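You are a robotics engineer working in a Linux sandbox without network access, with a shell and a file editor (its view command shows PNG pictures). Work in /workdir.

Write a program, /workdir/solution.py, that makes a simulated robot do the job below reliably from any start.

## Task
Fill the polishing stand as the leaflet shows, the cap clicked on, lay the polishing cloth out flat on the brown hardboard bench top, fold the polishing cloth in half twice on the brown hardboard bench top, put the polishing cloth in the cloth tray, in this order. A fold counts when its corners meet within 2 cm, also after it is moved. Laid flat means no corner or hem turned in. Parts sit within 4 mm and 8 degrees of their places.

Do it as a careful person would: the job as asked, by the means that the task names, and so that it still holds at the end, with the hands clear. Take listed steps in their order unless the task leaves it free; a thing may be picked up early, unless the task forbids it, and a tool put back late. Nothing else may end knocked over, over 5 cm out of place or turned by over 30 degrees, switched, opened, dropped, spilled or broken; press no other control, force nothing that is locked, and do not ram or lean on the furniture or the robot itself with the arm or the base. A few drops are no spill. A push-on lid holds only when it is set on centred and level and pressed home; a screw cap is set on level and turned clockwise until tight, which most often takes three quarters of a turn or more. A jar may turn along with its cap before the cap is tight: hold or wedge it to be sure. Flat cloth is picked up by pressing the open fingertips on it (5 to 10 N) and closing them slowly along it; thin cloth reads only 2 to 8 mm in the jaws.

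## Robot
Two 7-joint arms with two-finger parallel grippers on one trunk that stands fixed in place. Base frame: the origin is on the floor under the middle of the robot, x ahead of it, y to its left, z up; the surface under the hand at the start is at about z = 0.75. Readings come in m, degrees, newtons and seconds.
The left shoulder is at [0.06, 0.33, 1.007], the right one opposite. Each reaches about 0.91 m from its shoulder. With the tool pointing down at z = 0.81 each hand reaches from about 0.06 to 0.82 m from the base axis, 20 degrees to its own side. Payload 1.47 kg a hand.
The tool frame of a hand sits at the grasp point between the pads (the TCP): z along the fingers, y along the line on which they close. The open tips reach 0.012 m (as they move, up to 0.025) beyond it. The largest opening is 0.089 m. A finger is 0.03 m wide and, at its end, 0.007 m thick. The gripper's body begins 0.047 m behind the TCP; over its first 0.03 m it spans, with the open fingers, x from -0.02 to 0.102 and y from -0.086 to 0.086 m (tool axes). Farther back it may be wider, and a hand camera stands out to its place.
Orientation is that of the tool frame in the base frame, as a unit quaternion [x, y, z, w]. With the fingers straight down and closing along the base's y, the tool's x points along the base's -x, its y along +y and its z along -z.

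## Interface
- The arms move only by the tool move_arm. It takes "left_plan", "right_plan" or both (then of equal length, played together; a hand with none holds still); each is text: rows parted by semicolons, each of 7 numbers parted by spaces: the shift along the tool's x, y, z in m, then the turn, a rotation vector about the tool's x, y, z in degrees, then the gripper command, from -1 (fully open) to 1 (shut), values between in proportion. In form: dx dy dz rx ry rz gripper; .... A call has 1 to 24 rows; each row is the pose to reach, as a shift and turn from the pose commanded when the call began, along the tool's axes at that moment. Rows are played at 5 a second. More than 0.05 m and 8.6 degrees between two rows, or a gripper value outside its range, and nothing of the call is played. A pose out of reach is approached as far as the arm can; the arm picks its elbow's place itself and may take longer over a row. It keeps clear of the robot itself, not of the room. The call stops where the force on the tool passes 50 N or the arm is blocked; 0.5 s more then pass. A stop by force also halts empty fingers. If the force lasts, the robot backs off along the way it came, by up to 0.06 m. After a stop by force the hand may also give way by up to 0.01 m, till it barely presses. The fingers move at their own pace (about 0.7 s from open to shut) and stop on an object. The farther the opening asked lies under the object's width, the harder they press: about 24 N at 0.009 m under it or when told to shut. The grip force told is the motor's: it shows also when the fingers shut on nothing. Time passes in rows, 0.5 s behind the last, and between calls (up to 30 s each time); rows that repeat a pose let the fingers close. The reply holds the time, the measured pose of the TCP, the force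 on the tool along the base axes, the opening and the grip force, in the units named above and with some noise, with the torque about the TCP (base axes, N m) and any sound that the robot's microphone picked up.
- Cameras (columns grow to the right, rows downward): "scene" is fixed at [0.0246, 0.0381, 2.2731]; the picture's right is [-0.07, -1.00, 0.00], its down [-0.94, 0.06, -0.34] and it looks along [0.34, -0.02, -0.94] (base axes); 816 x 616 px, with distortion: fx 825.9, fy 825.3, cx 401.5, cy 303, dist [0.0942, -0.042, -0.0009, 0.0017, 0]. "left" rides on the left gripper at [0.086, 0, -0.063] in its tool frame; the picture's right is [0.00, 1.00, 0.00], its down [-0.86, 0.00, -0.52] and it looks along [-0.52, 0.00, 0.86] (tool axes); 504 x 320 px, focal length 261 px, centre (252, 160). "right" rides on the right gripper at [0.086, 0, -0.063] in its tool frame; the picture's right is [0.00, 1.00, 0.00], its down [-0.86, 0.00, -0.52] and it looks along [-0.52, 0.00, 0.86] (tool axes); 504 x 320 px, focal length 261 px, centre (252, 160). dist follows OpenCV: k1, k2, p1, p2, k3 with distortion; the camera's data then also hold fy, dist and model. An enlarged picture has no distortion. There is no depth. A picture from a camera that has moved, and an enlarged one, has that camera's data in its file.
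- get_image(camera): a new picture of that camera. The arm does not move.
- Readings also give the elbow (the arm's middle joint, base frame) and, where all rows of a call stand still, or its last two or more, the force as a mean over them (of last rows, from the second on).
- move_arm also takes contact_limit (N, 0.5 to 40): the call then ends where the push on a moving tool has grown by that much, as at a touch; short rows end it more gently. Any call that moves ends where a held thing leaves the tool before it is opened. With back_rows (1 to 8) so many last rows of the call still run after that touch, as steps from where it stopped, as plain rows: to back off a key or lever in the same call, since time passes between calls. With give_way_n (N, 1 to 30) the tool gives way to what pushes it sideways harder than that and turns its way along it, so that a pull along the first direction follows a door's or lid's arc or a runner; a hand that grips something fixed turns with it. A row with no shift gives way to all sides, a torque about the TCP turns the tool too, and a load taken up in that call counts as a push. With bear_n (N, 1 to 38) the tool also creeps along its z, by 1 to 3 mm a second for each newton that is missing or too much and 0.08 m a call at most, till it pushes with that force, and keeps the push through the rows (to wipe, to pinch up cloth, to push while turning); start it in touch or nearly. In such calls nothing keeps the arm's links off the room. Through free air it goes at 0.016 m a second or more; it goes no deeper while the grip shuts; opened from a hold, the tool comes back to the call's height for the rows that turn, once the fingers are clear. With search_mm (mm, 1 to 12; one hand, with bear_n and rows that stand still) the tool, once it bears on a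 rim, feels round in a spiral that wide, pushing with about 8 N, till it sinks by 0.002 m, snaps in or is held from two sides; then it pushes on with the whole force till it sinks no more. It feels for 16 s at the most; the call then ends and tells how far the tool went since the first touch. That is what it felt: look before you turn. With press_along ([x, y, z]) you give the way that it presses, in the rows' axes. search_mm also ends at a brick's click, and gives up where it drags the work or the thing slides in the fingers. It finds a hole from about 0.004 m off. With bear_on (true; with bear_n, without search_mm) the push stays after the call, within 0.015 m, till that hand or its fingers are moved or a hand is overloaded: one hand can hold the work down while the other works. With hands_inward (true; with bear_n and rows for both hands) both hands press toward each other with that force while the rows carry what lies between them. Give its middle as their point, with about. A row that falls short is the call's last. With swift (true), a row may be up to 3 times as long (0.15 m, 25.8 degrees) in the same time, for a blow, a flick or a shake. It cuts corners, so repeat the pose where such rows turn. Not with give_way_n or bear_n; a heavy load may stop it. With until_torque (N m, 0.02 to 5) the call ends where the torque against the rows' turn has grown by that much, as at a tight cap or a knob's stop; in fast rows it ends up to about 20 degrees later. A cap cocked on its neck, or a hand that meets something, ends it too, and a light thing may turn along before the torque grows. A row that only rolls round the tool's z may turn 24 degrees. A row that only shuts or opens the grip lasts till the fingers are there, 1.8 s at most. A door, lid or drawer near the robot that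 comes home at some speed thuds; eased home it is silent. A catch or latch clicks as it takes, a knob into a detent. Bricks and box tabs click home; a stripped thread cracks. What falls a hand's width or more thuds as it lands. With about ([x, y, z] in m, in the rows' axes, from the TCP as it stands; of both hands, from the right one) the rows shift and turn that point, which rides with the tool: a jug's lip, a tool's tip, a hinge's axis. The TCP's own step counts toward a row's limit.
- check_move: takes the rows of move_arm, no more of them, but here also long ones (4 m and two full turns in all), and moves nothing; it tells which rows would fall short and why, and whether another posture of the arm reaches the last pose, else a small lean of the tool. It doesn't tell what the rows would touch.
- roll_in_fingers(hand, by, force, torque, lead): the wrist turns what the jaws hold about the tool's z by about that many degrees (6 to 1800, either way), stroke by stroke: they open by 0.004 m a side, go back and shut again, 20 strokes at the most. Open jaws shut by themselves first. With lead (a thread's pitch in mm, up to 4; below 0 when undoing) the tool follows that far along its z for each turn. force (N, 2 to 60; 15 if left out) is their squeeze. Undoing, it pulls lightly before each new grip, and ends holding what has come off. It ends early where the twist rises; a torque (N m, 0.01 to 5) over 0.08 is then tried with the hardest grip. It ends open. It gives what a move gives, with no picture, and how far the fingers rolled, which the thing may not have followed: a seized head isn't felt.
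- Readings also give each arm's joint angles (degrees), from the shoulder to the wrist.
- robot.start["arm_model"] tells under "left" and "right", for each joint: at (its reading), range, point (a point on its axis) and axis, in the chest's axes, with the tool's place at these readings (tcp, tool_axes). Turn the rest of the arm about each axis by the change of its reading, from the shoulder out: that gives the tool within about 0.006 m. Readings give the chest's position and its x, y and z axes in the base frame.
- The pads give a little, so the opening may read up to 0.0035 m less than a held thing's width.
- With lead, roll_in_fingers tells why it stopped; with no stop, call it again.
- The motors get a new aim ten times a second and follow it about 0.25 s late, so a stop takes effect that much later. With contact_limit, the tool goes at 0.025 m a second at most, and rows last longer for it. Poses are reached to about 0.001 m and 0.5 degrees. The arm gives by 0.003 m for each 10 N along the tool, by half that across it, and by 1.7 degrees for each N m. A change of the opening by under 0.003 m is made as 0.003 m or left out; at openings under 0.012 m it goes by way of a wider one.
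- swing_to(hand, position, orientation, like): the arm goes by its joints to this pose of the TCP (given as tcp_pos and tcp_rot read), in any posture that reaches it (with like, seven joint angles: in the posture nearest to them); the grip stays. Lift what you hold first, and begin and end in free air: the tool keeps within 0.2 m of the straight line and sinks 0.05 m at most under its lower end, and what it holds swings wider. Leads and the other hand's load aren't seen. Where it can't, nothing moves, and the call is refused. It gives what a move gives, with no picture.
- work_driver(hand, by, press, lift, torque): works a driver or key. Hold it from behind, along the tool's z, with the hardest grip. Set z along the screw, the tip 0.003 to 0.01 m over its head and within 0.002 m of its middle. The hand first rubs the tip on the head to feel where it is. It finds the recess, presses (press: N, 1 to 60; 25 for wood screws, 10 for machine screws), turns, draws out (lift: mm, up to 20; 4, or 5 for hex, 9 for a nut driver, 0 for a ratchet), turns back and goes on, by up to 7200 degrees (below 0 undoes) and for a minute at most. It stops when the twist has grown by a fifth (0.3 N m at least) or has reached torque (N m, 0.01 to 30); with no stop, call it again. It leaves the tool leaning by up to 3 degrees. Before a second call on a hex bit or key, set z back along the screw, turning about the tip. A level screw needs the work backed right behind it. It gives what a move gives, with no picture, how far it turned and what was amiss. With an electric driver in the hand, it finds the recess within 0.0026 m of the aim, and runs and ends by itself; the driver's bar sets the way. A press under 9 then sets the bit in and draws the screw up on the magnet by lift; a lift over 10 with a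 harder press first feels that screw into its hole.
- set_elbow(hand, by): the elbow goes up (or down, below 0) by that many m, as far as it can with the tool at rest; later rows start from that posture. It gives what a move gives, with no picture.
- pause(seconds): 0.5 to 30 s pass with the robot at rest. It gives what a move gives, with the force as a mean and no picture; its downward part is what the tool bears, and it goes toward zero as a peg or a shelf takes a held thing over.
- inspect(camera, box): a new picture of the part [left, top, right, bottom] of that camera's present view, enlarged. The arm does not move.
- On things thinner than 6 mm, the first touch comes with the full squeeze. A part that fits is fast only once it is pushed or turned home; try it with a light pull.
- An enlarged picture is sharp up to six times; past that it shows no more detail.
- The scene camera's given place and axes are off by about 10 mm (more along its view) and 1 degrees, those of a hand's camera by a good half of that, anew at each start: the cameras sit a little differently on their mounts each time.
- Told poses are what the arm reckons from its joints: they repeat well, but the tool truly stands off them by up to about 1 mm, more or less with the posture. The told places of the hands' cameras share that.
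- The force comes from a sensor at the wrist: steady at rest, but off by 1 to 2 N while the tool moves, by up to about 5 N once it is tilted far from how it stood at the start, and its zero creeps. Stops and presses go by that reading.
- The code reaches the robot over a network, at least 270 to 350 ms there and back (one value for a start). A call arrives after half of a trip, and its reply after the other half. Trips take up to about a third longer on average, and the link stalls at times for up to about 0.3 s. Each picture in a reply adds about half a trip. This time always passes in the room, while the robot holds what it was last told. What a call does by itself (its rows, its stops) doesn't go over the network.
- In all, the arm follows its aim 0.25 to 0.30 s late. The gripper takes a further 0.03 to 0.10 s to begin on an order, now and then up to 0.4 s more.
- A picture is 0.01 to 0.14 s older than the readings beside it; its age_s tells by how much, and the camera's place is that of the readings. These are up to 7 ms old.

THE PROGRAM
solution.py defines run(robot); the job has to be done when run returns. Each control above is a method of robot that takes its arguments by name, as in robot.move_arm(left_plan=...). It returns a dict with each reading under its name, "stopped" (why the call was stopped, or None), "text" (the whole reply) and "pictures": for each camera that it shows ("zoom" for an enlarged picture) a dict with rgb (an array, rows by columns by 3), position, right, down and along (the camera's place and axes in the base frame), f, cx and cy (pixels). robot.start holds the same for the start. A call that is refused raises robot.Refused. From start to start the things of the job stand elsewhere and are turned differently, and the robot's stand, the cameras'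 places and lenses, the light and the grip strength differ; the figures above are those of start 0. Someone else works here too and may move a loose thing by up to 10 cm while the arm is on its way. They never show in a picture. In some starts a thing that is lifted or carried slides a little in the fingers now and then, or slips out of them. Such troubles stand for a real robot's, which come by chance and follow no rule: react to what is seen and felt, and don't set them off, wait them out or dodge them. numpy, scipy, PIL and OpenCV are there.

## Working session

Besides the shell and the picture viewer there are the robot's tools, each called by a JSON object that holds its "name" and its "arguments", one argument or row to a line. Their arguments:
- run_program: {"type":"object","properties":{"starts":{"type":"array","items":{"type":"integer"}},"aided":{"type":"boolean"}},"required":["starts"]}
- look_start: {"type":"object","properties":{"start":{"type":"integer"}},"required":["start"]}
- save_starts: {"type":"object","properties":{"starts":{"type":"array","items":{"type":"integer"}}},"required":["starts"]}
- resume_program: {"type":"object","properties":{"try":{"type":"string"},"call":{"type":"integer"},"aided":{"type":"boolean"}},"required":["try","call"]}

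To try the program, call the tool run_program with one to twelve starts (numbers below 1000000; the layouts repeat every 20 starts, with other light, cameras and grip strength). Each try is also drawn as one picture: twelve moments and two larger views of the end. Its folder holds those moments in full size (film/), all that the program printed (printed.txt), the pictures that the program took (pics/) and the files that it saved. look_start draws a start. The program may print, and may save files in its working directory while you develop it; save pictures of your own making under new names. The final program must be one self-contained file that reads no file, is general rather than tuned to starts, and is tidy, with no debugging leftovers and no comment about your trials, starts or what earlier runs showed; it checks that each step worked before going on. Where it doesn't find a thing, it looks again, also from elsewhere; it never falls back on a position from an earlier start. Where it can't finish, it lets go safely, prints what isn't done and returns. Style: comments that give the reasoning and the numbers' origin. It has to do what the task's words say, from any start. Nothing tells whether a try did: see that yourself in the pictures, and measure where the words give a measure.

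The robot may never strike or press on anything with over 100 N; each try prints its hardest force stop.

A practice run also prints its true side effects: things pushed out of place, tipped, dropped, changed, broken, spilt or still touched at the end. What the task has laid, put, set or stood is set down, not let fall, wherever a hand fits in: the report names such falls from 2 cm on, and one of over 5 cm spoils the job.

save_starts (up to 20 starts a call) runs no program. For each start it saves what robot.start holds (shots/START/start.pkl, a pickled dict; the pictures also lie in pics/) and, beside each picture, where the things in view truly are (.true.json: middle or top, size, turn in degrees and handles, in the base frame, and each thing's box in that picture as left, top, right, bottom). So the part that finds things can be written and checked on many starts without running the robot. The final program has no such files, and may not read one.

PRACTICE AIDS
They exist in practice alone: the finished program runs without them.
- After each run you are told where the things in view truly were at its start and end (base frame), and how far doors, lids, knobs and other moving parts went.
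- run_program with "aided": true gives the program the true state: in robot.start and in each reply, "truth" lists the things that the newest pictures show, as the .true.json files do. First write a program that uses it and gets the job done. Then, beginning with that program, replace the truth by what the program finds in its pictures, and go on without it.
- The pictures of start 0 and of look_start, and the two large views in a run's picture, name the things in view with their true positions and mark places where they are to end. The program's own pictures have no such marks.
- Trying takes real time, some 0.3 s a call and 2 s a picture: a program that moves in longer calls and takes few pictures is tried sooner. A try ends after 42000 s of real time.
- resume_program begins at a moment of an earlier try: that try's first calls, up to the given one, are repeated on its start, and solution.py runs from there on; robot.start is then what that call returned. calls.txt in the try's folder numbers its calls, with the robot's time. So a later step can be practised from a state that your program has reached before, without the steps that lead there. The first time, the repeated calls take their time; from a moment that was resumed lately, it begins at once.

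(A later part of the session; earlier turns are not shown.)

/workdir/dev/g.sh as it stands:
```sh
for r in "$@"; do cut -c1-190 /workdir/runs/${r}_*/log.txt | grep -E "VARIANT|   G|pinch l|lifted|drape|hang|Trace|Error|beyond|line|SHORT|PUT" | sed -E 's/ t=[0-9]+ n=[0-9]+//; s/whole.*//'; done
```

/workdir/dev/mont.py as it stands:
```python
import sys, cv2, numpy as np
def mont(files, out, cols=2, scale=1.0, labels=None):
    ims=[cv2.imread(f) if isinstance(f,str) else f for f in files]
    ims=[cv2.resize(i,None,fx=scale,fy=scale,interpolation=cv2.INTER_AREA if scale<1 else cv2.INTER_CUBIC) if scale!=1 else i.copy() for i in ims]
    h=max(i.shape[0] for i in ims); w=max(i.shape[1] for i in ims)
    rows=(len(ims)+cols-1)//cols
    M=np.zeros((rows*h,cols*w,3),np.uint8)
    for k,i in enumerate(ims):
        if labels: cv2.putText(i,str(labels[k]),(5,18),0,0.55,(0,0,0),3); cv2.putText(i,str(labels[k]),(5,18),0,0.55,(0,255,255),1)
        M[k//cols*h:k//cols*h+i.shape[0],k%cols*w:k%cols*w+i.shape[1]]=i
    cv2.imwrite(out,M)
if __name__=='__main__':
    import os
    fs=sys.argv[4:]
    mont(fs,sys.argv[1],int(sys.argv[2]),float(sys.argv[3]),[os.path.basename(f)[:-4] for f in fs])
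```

{"name": "resume_program", "arguments": {
  "try": "061_start110",
  "call": 273,
  "aided": true
}}

```text
start 110: the program ran to its end; ended at 641 s after 13 calls; force stops 0; side effects: polish cloth is still touched; picture: runs/062_start110/film.png
truly, at the start (base frame, m): compound bar middle [0.548, 0.548, 0.78], turned -116.0 degrees; compound bar middle [0.422, 0.277, 0.78], turned -166.0 degrees; compound bar middle [0.479, 0.435, 0.78], turned 55.0 degrees; compound bar middle [0.529, 0.225, 0.78], turned -168.0 degrees; felt wheel middle [0.456, 0.081, 0.76], turned 175.0 degrees; felt wheel middle [0.431, 0.192, 0.76], turned -12.0 degrees; felt wheel middle [0.398, 0.381, 0.76], turned 90.0 degrees; felt wheel middle [0.486, 0.367, 0.76], turned -25.0 degrees; alloy polish middle [0.533, 0.119, 0.795], turned 154.0 degrees; polish cap middle [0.496, 0.584, 0.758], turned -37.0 degrees; polishing cloth middle [0.531, -0.022, 0.768], its own corners [[0.604, 0.062, 0.751], [0.607, -0.072, 0.751], [0.571, -0.126, 0.751], [0.371, -0.007, 0.751]], 36% lying open; brown hardboard bench top top [0.7, 0.01, 0.75], turned -90.0 degrees; polish tray top [0.639, -0.374, 0.754], turned -101.0 degrees; polishing stand middle [0.635, 0.345, 0.769], turned -90.0 degrees; leaflet middle [0.851, 0.321, 0.883], turned -88.0 degrees; cloth tray middle [0.639, -0.374, 0.765], turned -101.0 degrees
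truly, at the end (base frame, m): compound bar middle [0.667, 0.436, 0.788], turned 180.0 degrees; compound bar middle [0.667, 0.393, 0.788], turned -90.0 degrees; compound bar middle [0.667, 0.352, 0.788], turned 90.0 degrees; compound bar middle [0.666, 0.31, 0.788], turned 90.0 degrees; felt wheel middle [0.599, 0.319, 0.768], turned -127.0 degrees; felt wheel middle [0.6, 0.428, 0.768], turned 0.0 degrees; felt wheel middle [0.599, 0.266, 0.768], turned -120.0 degrees; alloy polish middle [0.662, 0.261, 0.803], turned -119.0 degrees; polish cap middle [0.662, 0.261, 0.844], turned -79.0 degrees; polishing cloth middle [0.55, -0.021, 0.832], its own corners [[0.548, 0.138, 0.759], [0.531, -0.173, 0.766], [0.554, -0.18, 0.759], [0.566, 0.132, 0.76]], 8% lying open; brown hardboard bench top top [0.7, 0.01, 0.75], turned -90.0 degrees; polish tray top [0.639, -0.374, 0.754], turned -101.0 degrees; cloth tray middle [0.639, -0.374, 0.765], turned -101.0 degrees; polishing stand middle [0.634, 0.347, 0.769], turned -91.0 degrees; leaflet middle [0.851, 0.321, 0.883], turned -88.0 degrees
```

```bash
cd /workdir && dev/g.sh 062; python3 dev/mont.py v/m.png 4 0.8 runs/062*/z_*.png runs/062*/top_*.png
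```

```text
VARIANT ops=['one','turn','two'],spy=1
  drape -2.629573453553917 take True way True
   pinch l w 2.9 r w 2.9
   lifted 0.0029 0.0029
   T hang [[544, 137, 10], [530, -173, 16], [552, -180, 9], [562, 132, 10]] top 0.916
Traceback (most recent call last):
  File "solution.py", line 3012, in run
    if op=='one': o=drape(c,o,1,g)
  File "solution.py", line 3001, in drape
    if g('spy'): both(rig,'hang',0.15)
  File "solution.py", line 2981, in both
  File "solution.py", line 2961, in zoom
  File "solution.py", line 2861, in g
```

View /workdir/v/m.png

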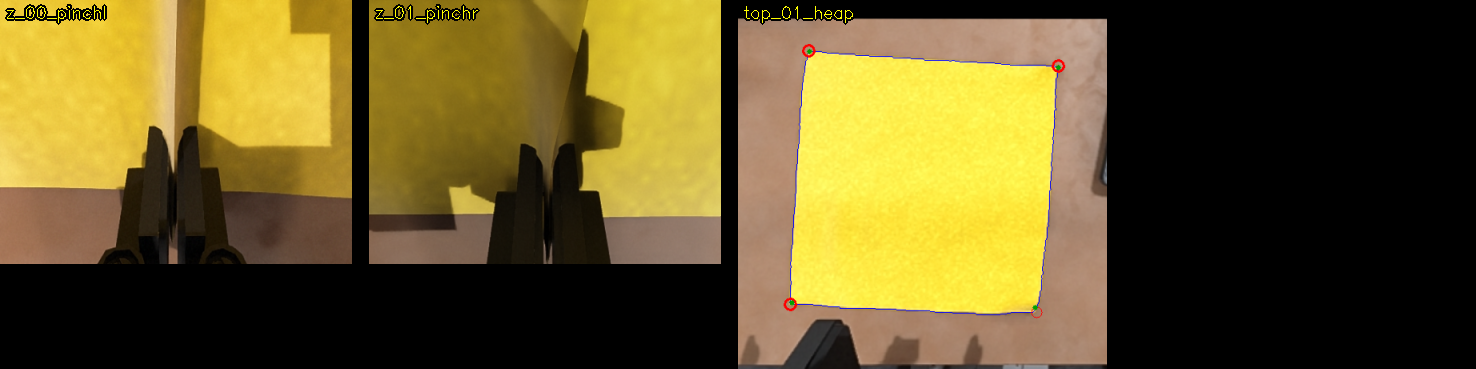

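```bash
cd /workdir && ls src exp dev && wc -l src/* && cat exp/m1.py && cat exp/lib3.py exp/lib4.py
```

```text
dev:
build.py
cl.sh
debug.py
ed.py
fake.py
fake2.py
fake3.py
g.sh
hem.py
hs.sh
kin.py
last.sh
lastn.sh
layouts.pkl
lg.sh
load.py
looks.py
mont.py
pick.py
queue.txt
real.py
res.sh
rp.py
seq.py
short.sh
src_bak_0800
src_bak_1400
state
state.py
t_cal.py
t_col.py
t_ears.py
t_fallen.py
t_flaps.py
t_fold.py
t_geo.py
t_geo2.py
t_grip.py
t_hold.py
t_ov.py
t_pairs.py
t_parts.py
t_reach.py
t_room.py
t_x.py
tops.sh
z.sh

exp:
a1.py
c1.py
c2.py
e1.py
e2.py
e3.py
e4.py
e5.py
k1.py
k2.py
k3.py
k4.py
k5.py
lib1.py
lib2.py
lib3.py
lib4.py
m1.py
r1.py
r2.py
r3.py
r4.py
r5.py
r6.py
r7.py
w1.py
w2.py

src:
10_motion.py
20_camera.py
30_shapes.py
35_bench.py
40_kit.py
42_fill.py
50_outline.py
60_hands.py
70_cloth.py
72_flatten.py
74_fold.py
76_stow.py
90_run.py
   441 src/10_motion.py
   302 src/20_camera.py
   279 src/30_shapes.py
    63 src/35_bench.py
   248 src/40_kit.py
   459 src/42_fill.py
   146 src/50_outline.py
   221 src/60_hands.py
   169 src/70_cloth.py
   214 src/72_flatten.py
    91 src/74_fold.py
    98 src/76_stow.py
    61 src/90_run.py
  2792 total
def pop_variant():
    L=open('/workdir/dev/queue.txt').read().strip().split('\n'); open('/workdir/dev/queue.txt','w').write('\n'.join(L[1:])+'\n'); log('VARIANT',L[0]); return eval('dict(%s)'%L[0])
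_watch=watch
def watch(s,o):
    tag=Watch.tag; _watch(s,o)
    if Watch.C is not None and o.share<0.7: log('   G',tag,np.round(1000*np.sort(spatial.distance.pdist(Watch.C))),((Watch.C-at(o.middle,0.75))*1000).round().astype(int).tolist())
    return o
def both(rig,tag,size=0.09):
    for a in rig.arms: zoom(rig,a,a.tip-0.01*UP,tag+a.name[0],size)
def drape(c,o,layers,g):
    hands,rig=c.hands,c.rig; sense=g('sense',1); k=str(layers)
    m,ahead,_,_=o.axes(sense*X); side=left_of(ahead)*sense
    spots=[]
    for h,inset in zip((1,-1),g('inset'+k,(0.015,0.015))):
        ends=[max(o.quad,key=lambda xy:(xy-m)@(s*ahead+h*side)) for s in(1,-1)]; mid=np.mean(ends,axis=0)+g('shift'+k,0)*ahead
        inside=mid-h*0.03*side; spots.append(inside+h*side*(o.extent(inside,h*side,0.06,50)-inset))
    grip=Stance.on(*spots); opening=g('opening'+k,0.05)
    yaws=grip.angle+np.array((90,-90) if layers==2 else (-90,90)); grip=grip.but(yaws=yaws)
    length=SIDE/2-opening/2; lean=g('lean',0)
    last=grip.but(middle=c.site+sense*(SIDE/4-opening/2)*X,angle=0,yaws=yaws-grip.angle,half=grip.half+g('taut',0.001))
    rolls=lean*sense*np.sign(last.yaws)*np.array([1,1])
    way=[grip.but(height=0.05),grip.but(height=length+0.02)]+[last.but(middle=last.middle-sense*far*X,height=h,rolls=rolls*r) for far,h,r in g('lay',[(length+0.04,length+0.02,0),(length+0.005,length-0.01,0),(0.04,0.04,1),(0,0.004*layers+0.004,1)])]
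    log('  drape',grip.angle,'take',hands.can_take(grip,opening),'way',hands.allows(way))
    Watch.tag='drape'+k
    sp=c.poise(o,grip,opening); global PRESS; PRESS=g('press'+k,7)
    hands.pinch(sp,dict.fromkeys(sp,np.zeros(2)))
    if g('spy'): both(rig,'pinch',0.06)
    hands.glide(way[:2],0.015); log('   lifted',*[a.width for a in rig.arms]); corners_now(rig,'hang',rig.left)
    if g('spy'): both(rig,'hang',0.15)
    hands.glide(way[2:],0.015)
    if g('spy'): both(rig,'down',0.06)
    hands.leave(sense*X,2*layers)
    return c.look()
def run(robot):
    import traceback
    try:
        v=pop_variant(); g=v.get; globals().update(g('set',{}))
        c=resumed(robot,g('key','061_110')); o=c.look()
        for op in g('ops'):
            if op=='one': o=drape(c,o,1,g)
            if op=='turn': o,crease=c.align(o,g('sense',1)*X,g('goal',-1)*Y,c.site)
            if op=='two': o=drape(c,o,2,g)
            if op=='stow':
                heart=-unit(Watch.C.mean(axis=0)[:2]-o.middle); log('PUT',Stower(c).put_away(o,heart))
    except Exception: log(traceback.format_exc())
def clear_parts(rig,kit):
    """experiment only: move the parts near the cloth to the far left"""
    L=rig.left; z=kit.z; s=kit.stand.T[:2,3]; b=s+[0.065,-0.335]; filler=Filler(kit)
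    P=sorted([t for t in kit.loose if t.T[1,3]-b[1]<0.27],key=lambda t:-t.shape.height)
    for t in P:
        g=filler.plain_grasp(t) if kit.stands(t) else filler.righting_grasp(t)
        if g is None: continue
        p,R=split(t.T@g.pose); opening=g.opening
        free=[b+[x,y] for y in np.arange(0.58,0.3,-0.02) for x in np.arange(-0.1,-0.31,-0.02)]
        free=[q for q in free if min(np.linalg.norm(q-o.T[:2,3]) for o in kit.loose)>0.075 and np.linalg.norm(kit.stand.cloud[:,:2]-q,axis=1).min()>0.06 and np.linalg.norm(q-L.shoulder)>0.27]
        q=free[0] if free else b+[0.15,0.6]
        rig.travel({L:(p+0.06*UP,R,opening)},z+0.15,0.048); rig.go(L,p,step=0.01); rig.set_grip(L,0)
        d=at(q-t.T[:2,3],0); R2=R if L.reaches(p+d,R) else tool(0)
        rig.travel({L:(p+d+0.04*UP,R2,None)},z+0.17,0.048); rig.go(L,p+d+0.002*UP,step=0.008); rig.set_grip(L,t.shape.width+0.012)
        rig.go(L,at(L.p,z+0.16),step=0.03); t.T=frame(d)@t.T
    log('cleared',len(P),rig.reply['clock'])
class Watch:
    n=0; tag='heap'; C=None; open=0
def true_cloth():
    c=[t for q in REC[-2:] for t in q['truth'] if t['name']=='polishing cloth']
    return c[0] if c else None
def watch(s,o):
    REC[-1]['tag']=Watch.tag; REC[-1]['site']=s.site; REC[-1]['z']=s.z; Watch.n+=1; c=true_cloth()
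    ch=Chart(o.middle-0.23,o.middle+0.23,0.001); v=o.views[-1]; pts=ch.points(s.z+0.002)
    im=v.sample(v.rgb,pts)[...,::-1].copy()
    cv2.polylines(im,[ch.pixel(o.points).round().astype(np.int32)],True,(255,0,0),1)
    F=lambda a:' '.join('%.0f'%(1000*x) for x in a)
    if o.share>0.05:
        for k in o.corners: cv2.circle(im,tuple(ch.pixel(k.xy).astype(int).tolist()),7,(0,0,255),2 if k.flaw<1.6 else 1)
        log('LOOK',Watch.tag,'t=%.0f n=%d r=%.0f'%(s.rig.reply['clock'],s.rig.robot.n,(time.time()-T0)/60),'area %.3f'%(o.area/SIDE**2),'sides',F(o.sides),'diag',F(o.diagonals),'box',F(o.axes(X)[2:]),'wav',F([o.waviness]),'whole',o.whole,'flat',o.is_flat(0.007),'flaws',*['%.1f'%k.flaw for k in o.corners if k.flaw<3])
    if c:
        C=np.array(c['own_corners']); Watch.C=C; D=lambda i,j:np.linalg.norm(C[i]-C[j]); Watch.open=c['lies_open']
        for q in C: cv2.circle(im,tuple(ch.pixel(q).astype(int).tolist()),3,(0,160,0),-1)
        log('  TRUE open',c['lies_open'],'top %.0f'%(1000*c['top_z']-750),'sides',F([D(i,(i+1)%4) for i in range(4)]),'diag',F([D(0,2),D(1,3)]),'at',((C-at(o.middle,0.75))*1000).round().astype(int).tolist())
    cv2.imwrite('top_%02d_%s.png'%(Watch.n,Watch.tag),im[::-1,::-1]); dump('rec',REC); Watch.tag='again'
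    return o
T0=time.time()
_look=Workplace.look; _lat=Workplace.look_at_tray
Workplace.look=lambda s,*a:watch(s,_look(s,*a))
def watched_tray(s):
    o=_lat(s)
    if Watch.tag=='stow': watch(s,o); log('  beyond tray %.1f'%(1000*s.beyond_tray(o.points).max()))
    return o
Workplace.look_at_tray=watched_tray
def tagged(cls,name):
    f=getattr(cls,name)
    def g(s,*a,**k):
        Watch.tag=name; return f(s,*a,**k)
    setattr(cls,name,g)
for _c,_n in((Spreader,'spread'),(Spreader,'gather'),(Spreader,'pull'),(Spreader,'brush'),(Workplace,'swivel'),(Folder,'fold'),(Stower,'stow')): tagged(_c,_n)
SHOTS=[]
def snap(rig,arm,tag):
    im=rig.robot.inspect(camera=arm.name,box=[152,160,352,315])['pictures']['zoom']['rgb']
    cv2.imwrite('z_%02d_%02d_%s.png'%(Watch.n,len(SHOTS),tag),cv2.resize(np.ascontiguousarray(im[...,::-1]),(360,279),interpolation=cv2.INTER_AREA)); SHOTS.append(tag)
def cloth_only(rig):
    rig.swing(rig.right,np.array([0.35,-0.35,1.10]),tool(0,0))
    bench=Bench(); kit=Kit(rig,bench); kit.begin(); clear_parts(rig,kit)
    c=Workplace(rig,bench,kit.stand,np.concatenate([kit.stand.cloud,moved(kit.stand.T@frame(at(RING,0.02)),BOTTLE.cloud),bench.leaflet]))
    c.begin(); return c
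def resumed(robot,key):
    """experiment only: the cloth's worker as it was in an earlier try"""
    resume_start(robot)
    if 'chest position' not in robot.start: robot.start['chest position']=[0,0,1.007]
    s=pickle.load(open('/workdir/dev/state/%s.pkl'%key,'rb')); robot=record(robot); rig=Rig(robot)
    for a in rig.arms: a.mount=s['mount'][a.name]; a.bench=s['col'][a.name]; a.grip=a.width
    bench=Bench(); vars(bench).update(s['bench']); stand=Thing(STAND,s['stand'])
    c=Workplace(rig,bench,stand,np.concatenate([stand.cloud,moved(stand.T@frame(at(RING,0.02)),BOTTLE.cloud),bench.leaflet]))
    global find_fixture
    keep=find_fixture; find_fixture=lambda *a:(s['tray'],1.0); c.find_tray([]); find_fixture=keep; c.site=s['site']
    return c
def zoom(rig,arm,point,tag,size=0.05):
    """enlarged picture round a place, and the true corners"""
    place=arm.p+arm.R@CAMERA_PLACE; q=(np.asarray(point)-place)@(arm.R@CAMERA_AXES); u,v=261*q[:2]/q[2]+[252,160]; h=max(30,261*size/q[2])
    u,v=np.clip(u,h,503-h),np.clip(v,min(h,159),319-min(h,159))
    r=rig.robot.inspect(camera=arm.name,box=[int(u-h),max(0,int(v-0.75*h)),int(u+h),min(319,int(v+0.75*h))])
    cv2.imwrite('z_%02d_%s.png'%(len(SHOTS),tag),cv2.resize(np.ascontiguousarray(r['pictures']['zoom']['rgb'][...,::-1]),(440,330),interpolation=cv2.INTER_AREA)); SHOTS.append(tag)
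    t=truth(r,'polishing cloth')
    if t: log('   T',tag,((np.array(t[0]['own_corners'])-[0,0,0.75])*1000).round().astype(int).tolist(),'top',t[0]['top_z'])
def corners_now(rig,tag,arm=None):
    r=rig.robot.inspect(camera='scene',box=[250,100,560,400]) if arm is None else rig.robot.get_image(camera=arm.name)
    t=truth(r,'polishing cloth')
    if t: log('   T',tag,((np.array(t[0]['own_corners'])-[0,0,0.75])*1000).round().astype(int).tolist(),'top',t[0]['top_z'])
    return np.array(t[0]['own_corners']) if t else None
```

```bash
cd /workdir && cat src/60_hands.py src/70_cloth.py
```

```text
# ----------------------------------------------------------------------------
# Two hands on the cloth
# ----------------------------------------------------------------------------

PRESS = 7.0             # N on the open fingertips for a pinch: the middle of what the task advises
SLIDE = 3.0             # N on shut fingertips to slide the cloth: it clings to them far more than to the bench
ONE_LAYER = 0.0012      # a pinch of one layer reads 2 to 3 mm, an empty one 0
TWO_LAYERS = 0.0042     # and one of two layers 5 to 7 mm
CROSSING = 0.14         # fingertips over the bench on the way: above the capped bottle
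POISED = 0.075          # and before they go down: above a heap of cloth

# A hem is pinched from its edge: the outer finger comes down on the bench just beyond it and pushes it
# against the inner one, which pins the cloth. All layers then stand up between them as one low ridge.
HEM_OPENING = 0.05
BEYOND_HEM = 0.003
HEM_INSET = 0.01        # from the corner to the finger's middle; a corner that sticks out would be creased
RIDGE = 0.042           # the length of cloth that such a ridge takes up
PITCHES = (0, 3, -3, 7, -7, 12, -12, 18, -18)
# A hem that has been turned over is let go on the move: way, height over the cloth and opening. The
# trailing finger stays while the grip opens, then pushes the ridge over and strokes it flat.
LEAVE = [(0.015, 0.006, 0.03), (0.035, 0.004, None), (0.07, 0.0025, None)]


class Stance:
    """Both hands' places as figures that can be blended without the hands crossing.

    middle: between the fingertips; height: their lowest edge's over the bench;
    angle: the turn of the line from right to left, 0 when they are side by side;
    half: half their distance; yaws, pitches and rolls: of the left and the right tool, the yaws not wrapped.
    """

    def __init__(self, middle, height, angle, half, yaws, pitches=(0.0, 0.0), rolls=(0.0, 0.0)):
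        self.middle, self.height, self.angle, self.half = np.array(middle, float), height, angle, half
        self.yaws, self.pitches, self.rolls = np.array([yaws, pitches, rolls], float)

    @classmethod
    def on(cls, left, right, *turns):
        return cls((left + right) / 2, 0.0, wrap(heading(left - right) - 90), np.linalg.norm(left - right) / 2,
                   *turns or [(0.0, 0.0)])

    def but(self, **changes):
        return Stance(**{**vars(self), **changes})

    def toward(self, other, share):
        return Stance(**{name: value + share * (vars(other)[name] - value) for name, value in vars(self).items()})

    @property
    def spots(self):
        return [self.middle + side * self.half * direction(self.angle + 90) for side in (1, -1)]


def blended(stances, count=4):
    return [a.toward(b, (k + 1) / count) for a, b in zip(stances, stances[1:]) for k in range(count)]


class Hands:
    """The moves that all work on the cloth is made of."""

    def __init__(self, rig, bench, obstacles):
        self.rig, self.bench, self.z = rig, bench, bench.z
        self.arms = rig.arms
        self.obstacles = obstacles

    def poses(self, stance, opening=0.0):
        heights = self.z + stance.height + FINGER_HALF * np.abs(np.sin(np.radians(stance.pitches)))
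        return {arm: arm.leaning(at(xy, z), tool(*turns), opening) for arm, xy, z, *turns in
                zip(self.arms, stance.spots, heights, stance.yaws, stance.pitches, stance.rolls)}

    def room(self, p, R, opening):
        return clearance(hand_boxes(opening), p, R, self.obstacles)

    def pitches_for(self, arm, xy, yaw, opening):
        """The pitches with which a hand can press both fingertips on a spot, the least first.

        Only pitch keeps the two tips level, so no other lean will do for a pinch.
        """
        across = direction(yaw + 90) * (opening / 2 + 0.007)
        if abs(yaw - arm.azimuth(xy)) > 150 or self.bench.margin([xy + across, xy - across]) < 0.004:
            return
        for pitch in PITCHES:
            R = tool(yaw, pitch)
            p = at(xy, self.z) - tip_reach(opening) * R[:, 2]
            if min(self.room(p, R, opening), self.room(p + 0.03 * UP, R, opening)) > 0.006 and arm.bends(p, R):
                yield pitch

    def hem_grips(self, hems, inwards, layers, choices):
        """Stances that pinch at two places, with their costs; `inwards` point from each hem into the cloth.

        Each hand has its camera toward either end of the hem. Its outer finger
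        is lower by the thickness of the layers that the inner one stands on.
        """
        angle, hands = Stance.on(*hems).angle, []
        for arm, hem, other, inward in zip(self.arms, hems, hems[::-1], inwards):
            xy, grips = hem + inward * (HEM_OPENING / 2 - BEYOND_HEM), []
            for yaw in angle + wrap(heading(inward) - angle, 180) + np.array([90, -90]):
                # The camera stands out by 0.105 m and the other hand's wrist by 0.055 m.
                if 0.06 < direction(yaw) @ (other - hem) <= math.dist(hem, other) < 0.15:
                    continue
                roll = math.degrees(layers * THICKNESS / (HEM_OPENING + 0.007)) * np.sign(inward @ direction(yaw + 90))
                grips += [(abs(pitch) / 15 + abs(yaw - arm.azimuth(xy)) / 300, xy, yaw, pitch, roll)
                          for pitch in itertools.islice(self.pitches_for(arm, xy, yaw, HEM_OPENING), choices)]
            hands.append(grips)
        for left, right in itertools.product(*hands):
            costs, spots, *turns = zip(left, right)
            yield sum(costs), Stance.on(*spots, *turns)

    def allows(self, stances, opening=0.0):
        """Whether the hands can take these stances, clear of each other and of all that stands about."""
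        if any(abs(yaw - arm.azimuth(xy)) > 152 for stance in stances
               for arm, xy, yaw in zip(self.arms, stance.spots, stance.yaws)):
            return False
        for stance in stances:
            poses = self.poses(stance, opening)
            left, right = [arm.spheres(p, R, opening) for arm, (p, R) in poses.items()]
            if left is None or right is None or any(self.room(p, R, opening) < 0.004 for p, R in poses.values()):
                return False
            if (spatial.distance.cdist(left[:, :3], right[:, :3]) - left[:, 3:] - right[:, 3]).min() < 0.012:
                return False
        return True

    def approach(self, grip):
        """The way from side by side to just over a grip; the hands turn before they close in."""
        wide = grip.but(height=CROSSING, half=max(grip.half, 0.13))
        return blended([Stance(grip.middle, 0.25, 0.0, 0.15, (0, 0)), wide], 3) + [
            grip.but(height=CROSSING - 0.02), grip.but(height=POISED)]

    def can_take(self, grip, opening=0.0):
        return self.allows([grip] + self.approach(grip)[::-1], opening)

    def glide(self, stances, step=0.03, opening=None):
        ways = [self.poses(stance, opening or 0.0) for stance in stances]
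        return self.rig.follow({arm: [(*poses[arm], opening) for poses in ways] for arm in self.arms}, step, onward=True)

    def shift(self, moves, step=0.015, **options):
        """Move {arm: [(shift, opening), ...]} from where the hands are, without turning."""
        return self.rig.follow({arm: [(arm.p + shift, None, opening) for shift, opening in way]
                                for arm, way in moves.items()}, step, onward=True, **options)

    def land(self, spots, force):
        """Bring the fingertips down on {arm: xy} and let them bear; False if they meet something hard first."""
        moves = {}
        for arm, xy in spots.items():
            sink = lowest(finger_boxes(arm.width), arm.p, arm.R) - self.z - 0.012
            # The last 0.01 m go along the fingers.
            moves[arm] = [(at(xy - arm.tip[:2] + 0.01 * arm.R[:2, 2] / arm.R[2, 2], -sink), None)]
        stop = self.shift(moves, 0.01)
        if stop or any(np.linalg.norm(arm.force) > 12 for arm in spots):
            log("   no landing", stop, *[arm.force for arm in spots])  #D
            return False
        self.rig.stay(spots, 6, onward=True, bear_n=force)
        return True

    def slide(self, stances, step=0.014):
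        """Move bearing fingertips through stances; where a hand leans, its lowest edge keeps its height."""
        fingers, ways = finger_boxes(0.0), [self.poses(stance) for stance in stances]
        paths = {}
        for arm in self.arms:
            level = lowest(fingers, arm.p, arm.R)
            paths[arm] = [(at(p, level - lowest(fingers, at(p, 0), R)), R, None) for p, R in (way[arm] for way in ways)]
        return self.rig.follow(paths, step, onward=True, bear_n=SLIDE)

    def pinch(self, spots, inwards):
        """Press the open fingertips on {arm: xy} and close them slowly, the one toward `inwards` staying where it is."""
        if self.land(spots, PRESS):
            log("   landed", *["%s h %.1f F %.0f" % (a.name[0], 1000 * (a.tip[2] - self.z), a.force[2]) for a in spots])  #D
            self.rig.follow({arm: [(arm.p + at(inwards[arm], 0) * (arm.grip - opening) / 2, None, opening)
                                   for opening in [*np.linspace(arm.grip, 0, 8)[1:], 0, 0]] for arm in spots},
                            onward=True, bear_n=PRESS)
            log("   pinch", *["%s w %.1f" % (a.name[0], a.width * 1000) for a in spots])  #D

    def take(self, spots, inwards, shifts, least=(ONE_LAYER, ONE_LAYER)):
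        """Pinch with both hands; one that holds too little tries again, shifted inward. Returns those that fail."""
        failed = self.arms
        for shift in shifts:
            if shift:
                self.shift({arm: [(0.002 * UP, 0.02), (0.03 * UP, HEM_OPENING)] for arm in failed})
            self.pinch({arm: spots[arm] + shift * inwards[arm] for arm in failed}, inwards)
            failed = [arm for arm, width in zip(self.arms, least) if arm.grip > 0 or arm.width < width]
            if not failed:
                break
        return failed

    def hold(self):
        return all(arm.width > ONE_LAYER for arm in self.arms)

    def leave(self, toward, layers):
        """Let go of a hem that lies turned over, the top one of so many layers."""
        moves, opening = {}, LEAVE[0][2]
        for arm in self.arms:
            level = lowest(finger_boxes(opening), arm.p, arm.R) - self.z - layers * THICKNESS
            most = next((far for far in np.arange(LEAVE[-1][0], 0, -0.005)
                         if self.room(arm.p + at(far * toward, -level), arm.R, opening) > 0.004), 0.0)
            moves[arm] = [(at(min(far, most) * toward, height - level), opening) for far, height, opening in LEAVE]
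        self.shift(moves, 0.01)
        self.withdraw(self.arms)

    def withdraw(self, arms, opening=None):
        """Open, if asked to, and draw the fingers out upward."""
        if opening is not None and any(arm.grip < opening - 0.003 for arm in arms):
            self.shift({arm: [(0.003 * UP, (arm.grip + opening) / 2)] + [(0.004 * UP, opening)] * 2 for arm in arms})
        paths = {}
        for arm in arms:
            back = arm.p - 0.03 * arm.R[:, 2]
            paths[arm] = [(back, None, None), (arm.drawn_in(back + 0.05 * UP, arm.R), None, None)]
        self.rig.follow(paths, 0.02, onward=True)

    def stretch(self, most):
        """Draw the hands apart until the cloth between them is taut; returns half their distance."""
        left, right = self.arms
        apart = unit(at(left.p - right.p, 0))
        for _ in range(4):
            gap, pull = np.linalg.norm(left.tip - right.tip), (right.force - left.force) @ apart / 2
            # The wrists' force readings are good to about a newton.
            if gap > most - 0.002 or pull > 1.25:
                break
            self.shift({left: [(apart * (most - gap) / 2, None)], right: [(apart * (gap - most) / 2, None)]},
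                       0.004, contact_limit=1.5)
        gap, pull = np.linalg.norm(left.tip - right.tip), (right.force - left.force) @ apart / 2
        log("   taut at %.0f pull %.1f w %.1f %.1f" % (1000 * gap, pull, 1000 * left.width, 1000 * right.width))  #D
        # Each newton of pull has stretched cloth and arms by about a millimetre.
        return (gap - 0.001 * max(pull, 0)) / 2
# ----------------------------------------------------------------------------
# The cloth's place of work
# ----------------------------------------------------------------------------

# Camera x, y from the stand's, yaw and pitch for looking over the right arm's side.
TRAY_SURVEY = [(0.42, -0.35, 60, 25), (0.50, -0.45, 95, 10), (0.56, -0.45, 15, 38), (0.47, -0.60, 0, 27),
               (0.54, -0.75, -25, 38), (0.50, -0.75, -70, 10)]


class Workplace:
    """The free part of the bench between the stand and the tray, and the cloth on it."""

    def __init__(self, rig, bench, stand, standing):
        self.rig, self.bench, self.z = rig, bench, bench.z
        self.left, self.right = rig.arms
        self.stand, self.standing = stand, standing
        self.hands = Hands(rig, bench, standing)
        self.tray = self.fixtures = self.site = None

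    def begin(self):
        """Calibrate the right camera, find the tray and choose where to work."""
        self.rig.park(self.left)
        self.search_tray()
        self.choose_site()

    def search_tray(self):
        for turned in (0, 15, -15):
            views = self.rig.views_from(self.right, [
                camera_pose([x, self.stand.T[1, 3] + y, self.z + SURVEY_HEIGHT - 0.04 * (k % 2)], yaw + turned, pitch)
                for k, (x, y, yaw, pitch) in enumerate(TRAY_SURVEY)], self.z + 0.25)
            mount, _, agreed = fit_mount(views, self.z, 0.0003)
            log("right mount", mount, agreed)  #D
            if agreed >= 30:
                self.right.mount = mount
            for view in views:
                view.correct(self.right.mount)
            self.bench.add(views)
            if self.find_tray(views):
                return
        raise Trouble("the tray was not found")

    def look_at_tray(self):
        """Find the tray anew, as it may have been moved; returns the outline of the cloth in or near it."""
        self.rig.park(self.left)
        for _ in range(2):
            centre = self.tray.T[:2, 3]
            views = self.rig.views_from(self.right, [
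                camera_pose(at(centre + side * 0.06 * Y - 0.02 * X, self.z + 0.4), 0, 27) for side in (1, -1)], self.z + 0.2)
            if self.find_tray(views):
                break
            self.search_tray()
        return Outline(views, Chart(centre - 0.42, centre + 0.42, 0.001), self.z + TRAY_FLOOR)

    def beyond_tray(self, points):
        """How far places lie outside the tray's floor; below zero inside."""
        return np.abs((points - self.tray.T[:2, 3]) @ self.tray.T[:2, :2]).max(axis=-1) - (TRAY_HALF - 0.004)

    def find_tray(self, views):
        beside = self.bench.chart.points(0)[..., 1] < self.stand.T[1, 3] - 0.3
        T, rating = find_fixture(TRAY, [view.besides("yellow") for view in views],
                                 self.bench.chart, self.z, self.bench.top * beside)
        log("tray", T[:2, 3], heading(T[:, 0]), rating)  #D
        if rating > 0.25:
            self.tray = Thing(TRAY, T)
            walls = [polyline(rectangle([0, 0], half, half, z), 0.004)[0]
                     for half in (TRAY_HALF, TRAY_HALF - 0.004) for z in np.linspace(0.002, TRAY_TOP, 6)]
            walls = moved(T, np.concatenate(walls))
            self.hands.obstacles = np.concatenate([self.standing, walls])
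            self.fixtures = spatial.cKDTree(np.concatenate([self.stand.cloud, walls])[:, :2])
        return rating > 0.25

    def choose_site(self):
        """The middle of the square in which the flat cloth has the most room and is best within reach."""
        things = [self.stand.cloud[::5], self.tray.cloud[::20], self.bench.leaflet[self.bench.leaflet[:, 2] < self.z + 0.02]]

        def merit(xy):
            corners = rectangle(xy, SIDE / 2, SIDE / 2, 0)[:, :2]
            reach = [np.linalg.norm(corner - arm.shoulder) for corner, arm in
                     zip(corners, (self.right, self.right, self.left, self.left))]
            stand, tray, leaflet = [np.abs(points[:, :2] - xy).max(axis=1).min() - SIDE / 2 for points in things]
            margins = np.array([self.bench.margin(corners) - 0.015, stand - 0.005, tray, leaflet + 0.01,
                                min(reach) - 0.19, 0.77 - max(reach)])
            return -np.exp(-margins / 0.015).sum()

        middle = self.stand.T[:2, 3] + [-0.09, -0.335]
        self.site = max((middle + offset for offset in itertools.product(np.arange(-0.05, 0.06, 0.01),
                                                                         np.arange(-0.06, 0.06, 0.005))), key=merit)
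        log("site", self.site, self.site - middle, merit(self.site))  #D

    @property
    def edge(self):
        """The x of the bench's front edge."""
        return next(x for x in np.arange(self.site[0], 0, -0.002) if self.bench.margin([x, self.site[1]]) < 0.002)

    def look(self):
        """The cloth's outline from both hands' cameras; they move if it is not all in view."""
        centre = self.site
        for arm in self.rig.arms:
            self.rig.unwind(arm)
        for aside in (None, (0, 0), (0, -0.15), (0, 0.15), (0.1, 0), (0, 0)):
            self.rig.travel({arm: (*camera_pose(at(centre + side * 0.14 * Y, self.z + 0.45), 0, 24), OPEN)
                             for arm, side in ((self.left, 1), (self.right, -1))}, self.z + CROSSING + 0.03, ROW_STEP)
            outline = Outline([self.rig.look(arm) for arm in self.rig.arms],
                              Chart(centre - 0.42, centre + 0.42, 0.001), self.z)
            found = outline.area > 0.08 * SIDE ** 2
            if found and (outline.whole or aside is not None):
                return outline
            centre = np.clip(outline.middle, self.site - 0.15, self.site + 0.15) if found else self.site + (aside or 0)
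        raise Trouble("the cloth was not found")

    def in_place(self, outline, spots):
        """Whether the cloth still lies under the hands as it was seen; someone may have moved it."""
        arm = max(spots, key=lambda arm: arm is self.right)
        lost, gained = outline.differs(self.rig.look(arm), spots[arm], self.z)
        log("   differs %.2f %.2f" % (lost, gained))  #D
        return lost < 0.15

    def poise(self, outline, stance, opening):
        """Go over a stance; returns {arm: xy} to come down on, or nothing if the cloth is not there."""
        spots = dict(zip(self.rig.arms, stance.spots))
        stop = self.hands.glide(self.hands.approach(stance), 0.04, opening)
        log("   poised", stop) if stop else None  #D
        return spots if not stop and self.in_place(outline, spots) else {}

    def run_up(self, last, toward, longest):
        """How far behind the hands' last stance hanging cloth can come down on the bare bench."""
        hem = np.linspace(*last.but(half=last.half + 0.03).spots, 20)
        for far in np.arange(longest, 0, -0.005):
            line = hem - far * toward
            if self.bench.margin(line) > 0.01 and self.fixtures.query(line)[0].min() > 0.005:
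                return far
        return 0.0

    def align(self, outline, side, goal, spot):
        """Bring the folded cloth to a spot, with the side that faces about `side` toward `goal`.

        Returns its outline and that side's direction then.
        """
        for _ in range(4):
            middle, side, _, _ = outline.axes(side)
            by = wrap(heading(goal) - heading(side))
            if abs(by) < 10 and np.linalg.norm(middle - spot) < 0.02:
                break
            side = goal if self.swivel(outline, by, spot) else side
            outline = self.look()
        return outline, side

    def swivel(self, outline, by, spot):
        """Turn the cloth under one hand's open fingertips and slide it to a spot; False if it was not there."""
        rig, hands, start = self.rig, self.hands, outline.box.mean(axis=0)
        radius = np.linalg.norm(outline.points - start, axis=1).max()
        # It turns where its corners pass the stand and the tray and stay on the bench.
        pivot = max((self.site + offset for offset in itertools.product(np.arange(-0.06, 0.065, 0.01), repeat=2)),
                    key=lambda xy: min(self.fixtures.query(xy)[0], self.bench.margin(xy) + 0.01, radius + 0.015)
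                    - 0.05 * np.linalg.norm(xy - self.site))
        arm = min(rig.arms, key=lambda arm: np.linalg.norm(self.site - arm.shoulder))
        short = min(outline.box[1] - outline.box[0], outline.box[2] - outline.box[1], key=np.linalg.norm)
        easy = arm.azimuth(start) - by / 2
        yaw = easy + wrap(heading(short) - easy, 180)
        rig.park(rig.other(arm))
        rig.travel({arm: (at(start, self.z + POISED), tool(yaw), OPEN)}, self.z + CROSSING)
        landed = self.in_place(outline, {arm: start}) and hands.land({arm: start}, 2 * SLIDE)
        if landed:
            way = [(pivot, 0), (pivot, by), (spot, by)]
            stop = rig.follow({arm: [(at(xy, arm.p[2]), tool(yaw + turned), None) for xy, turned in way]}, 0.01,
                              onward=True, bear_n=2 * SLIDE)
            log("   swivelled", arm.name, "%.0f" % by, pivot - self.site, stop, arm.force)  #D
        hands.withdraw([arm])
        return landed
```

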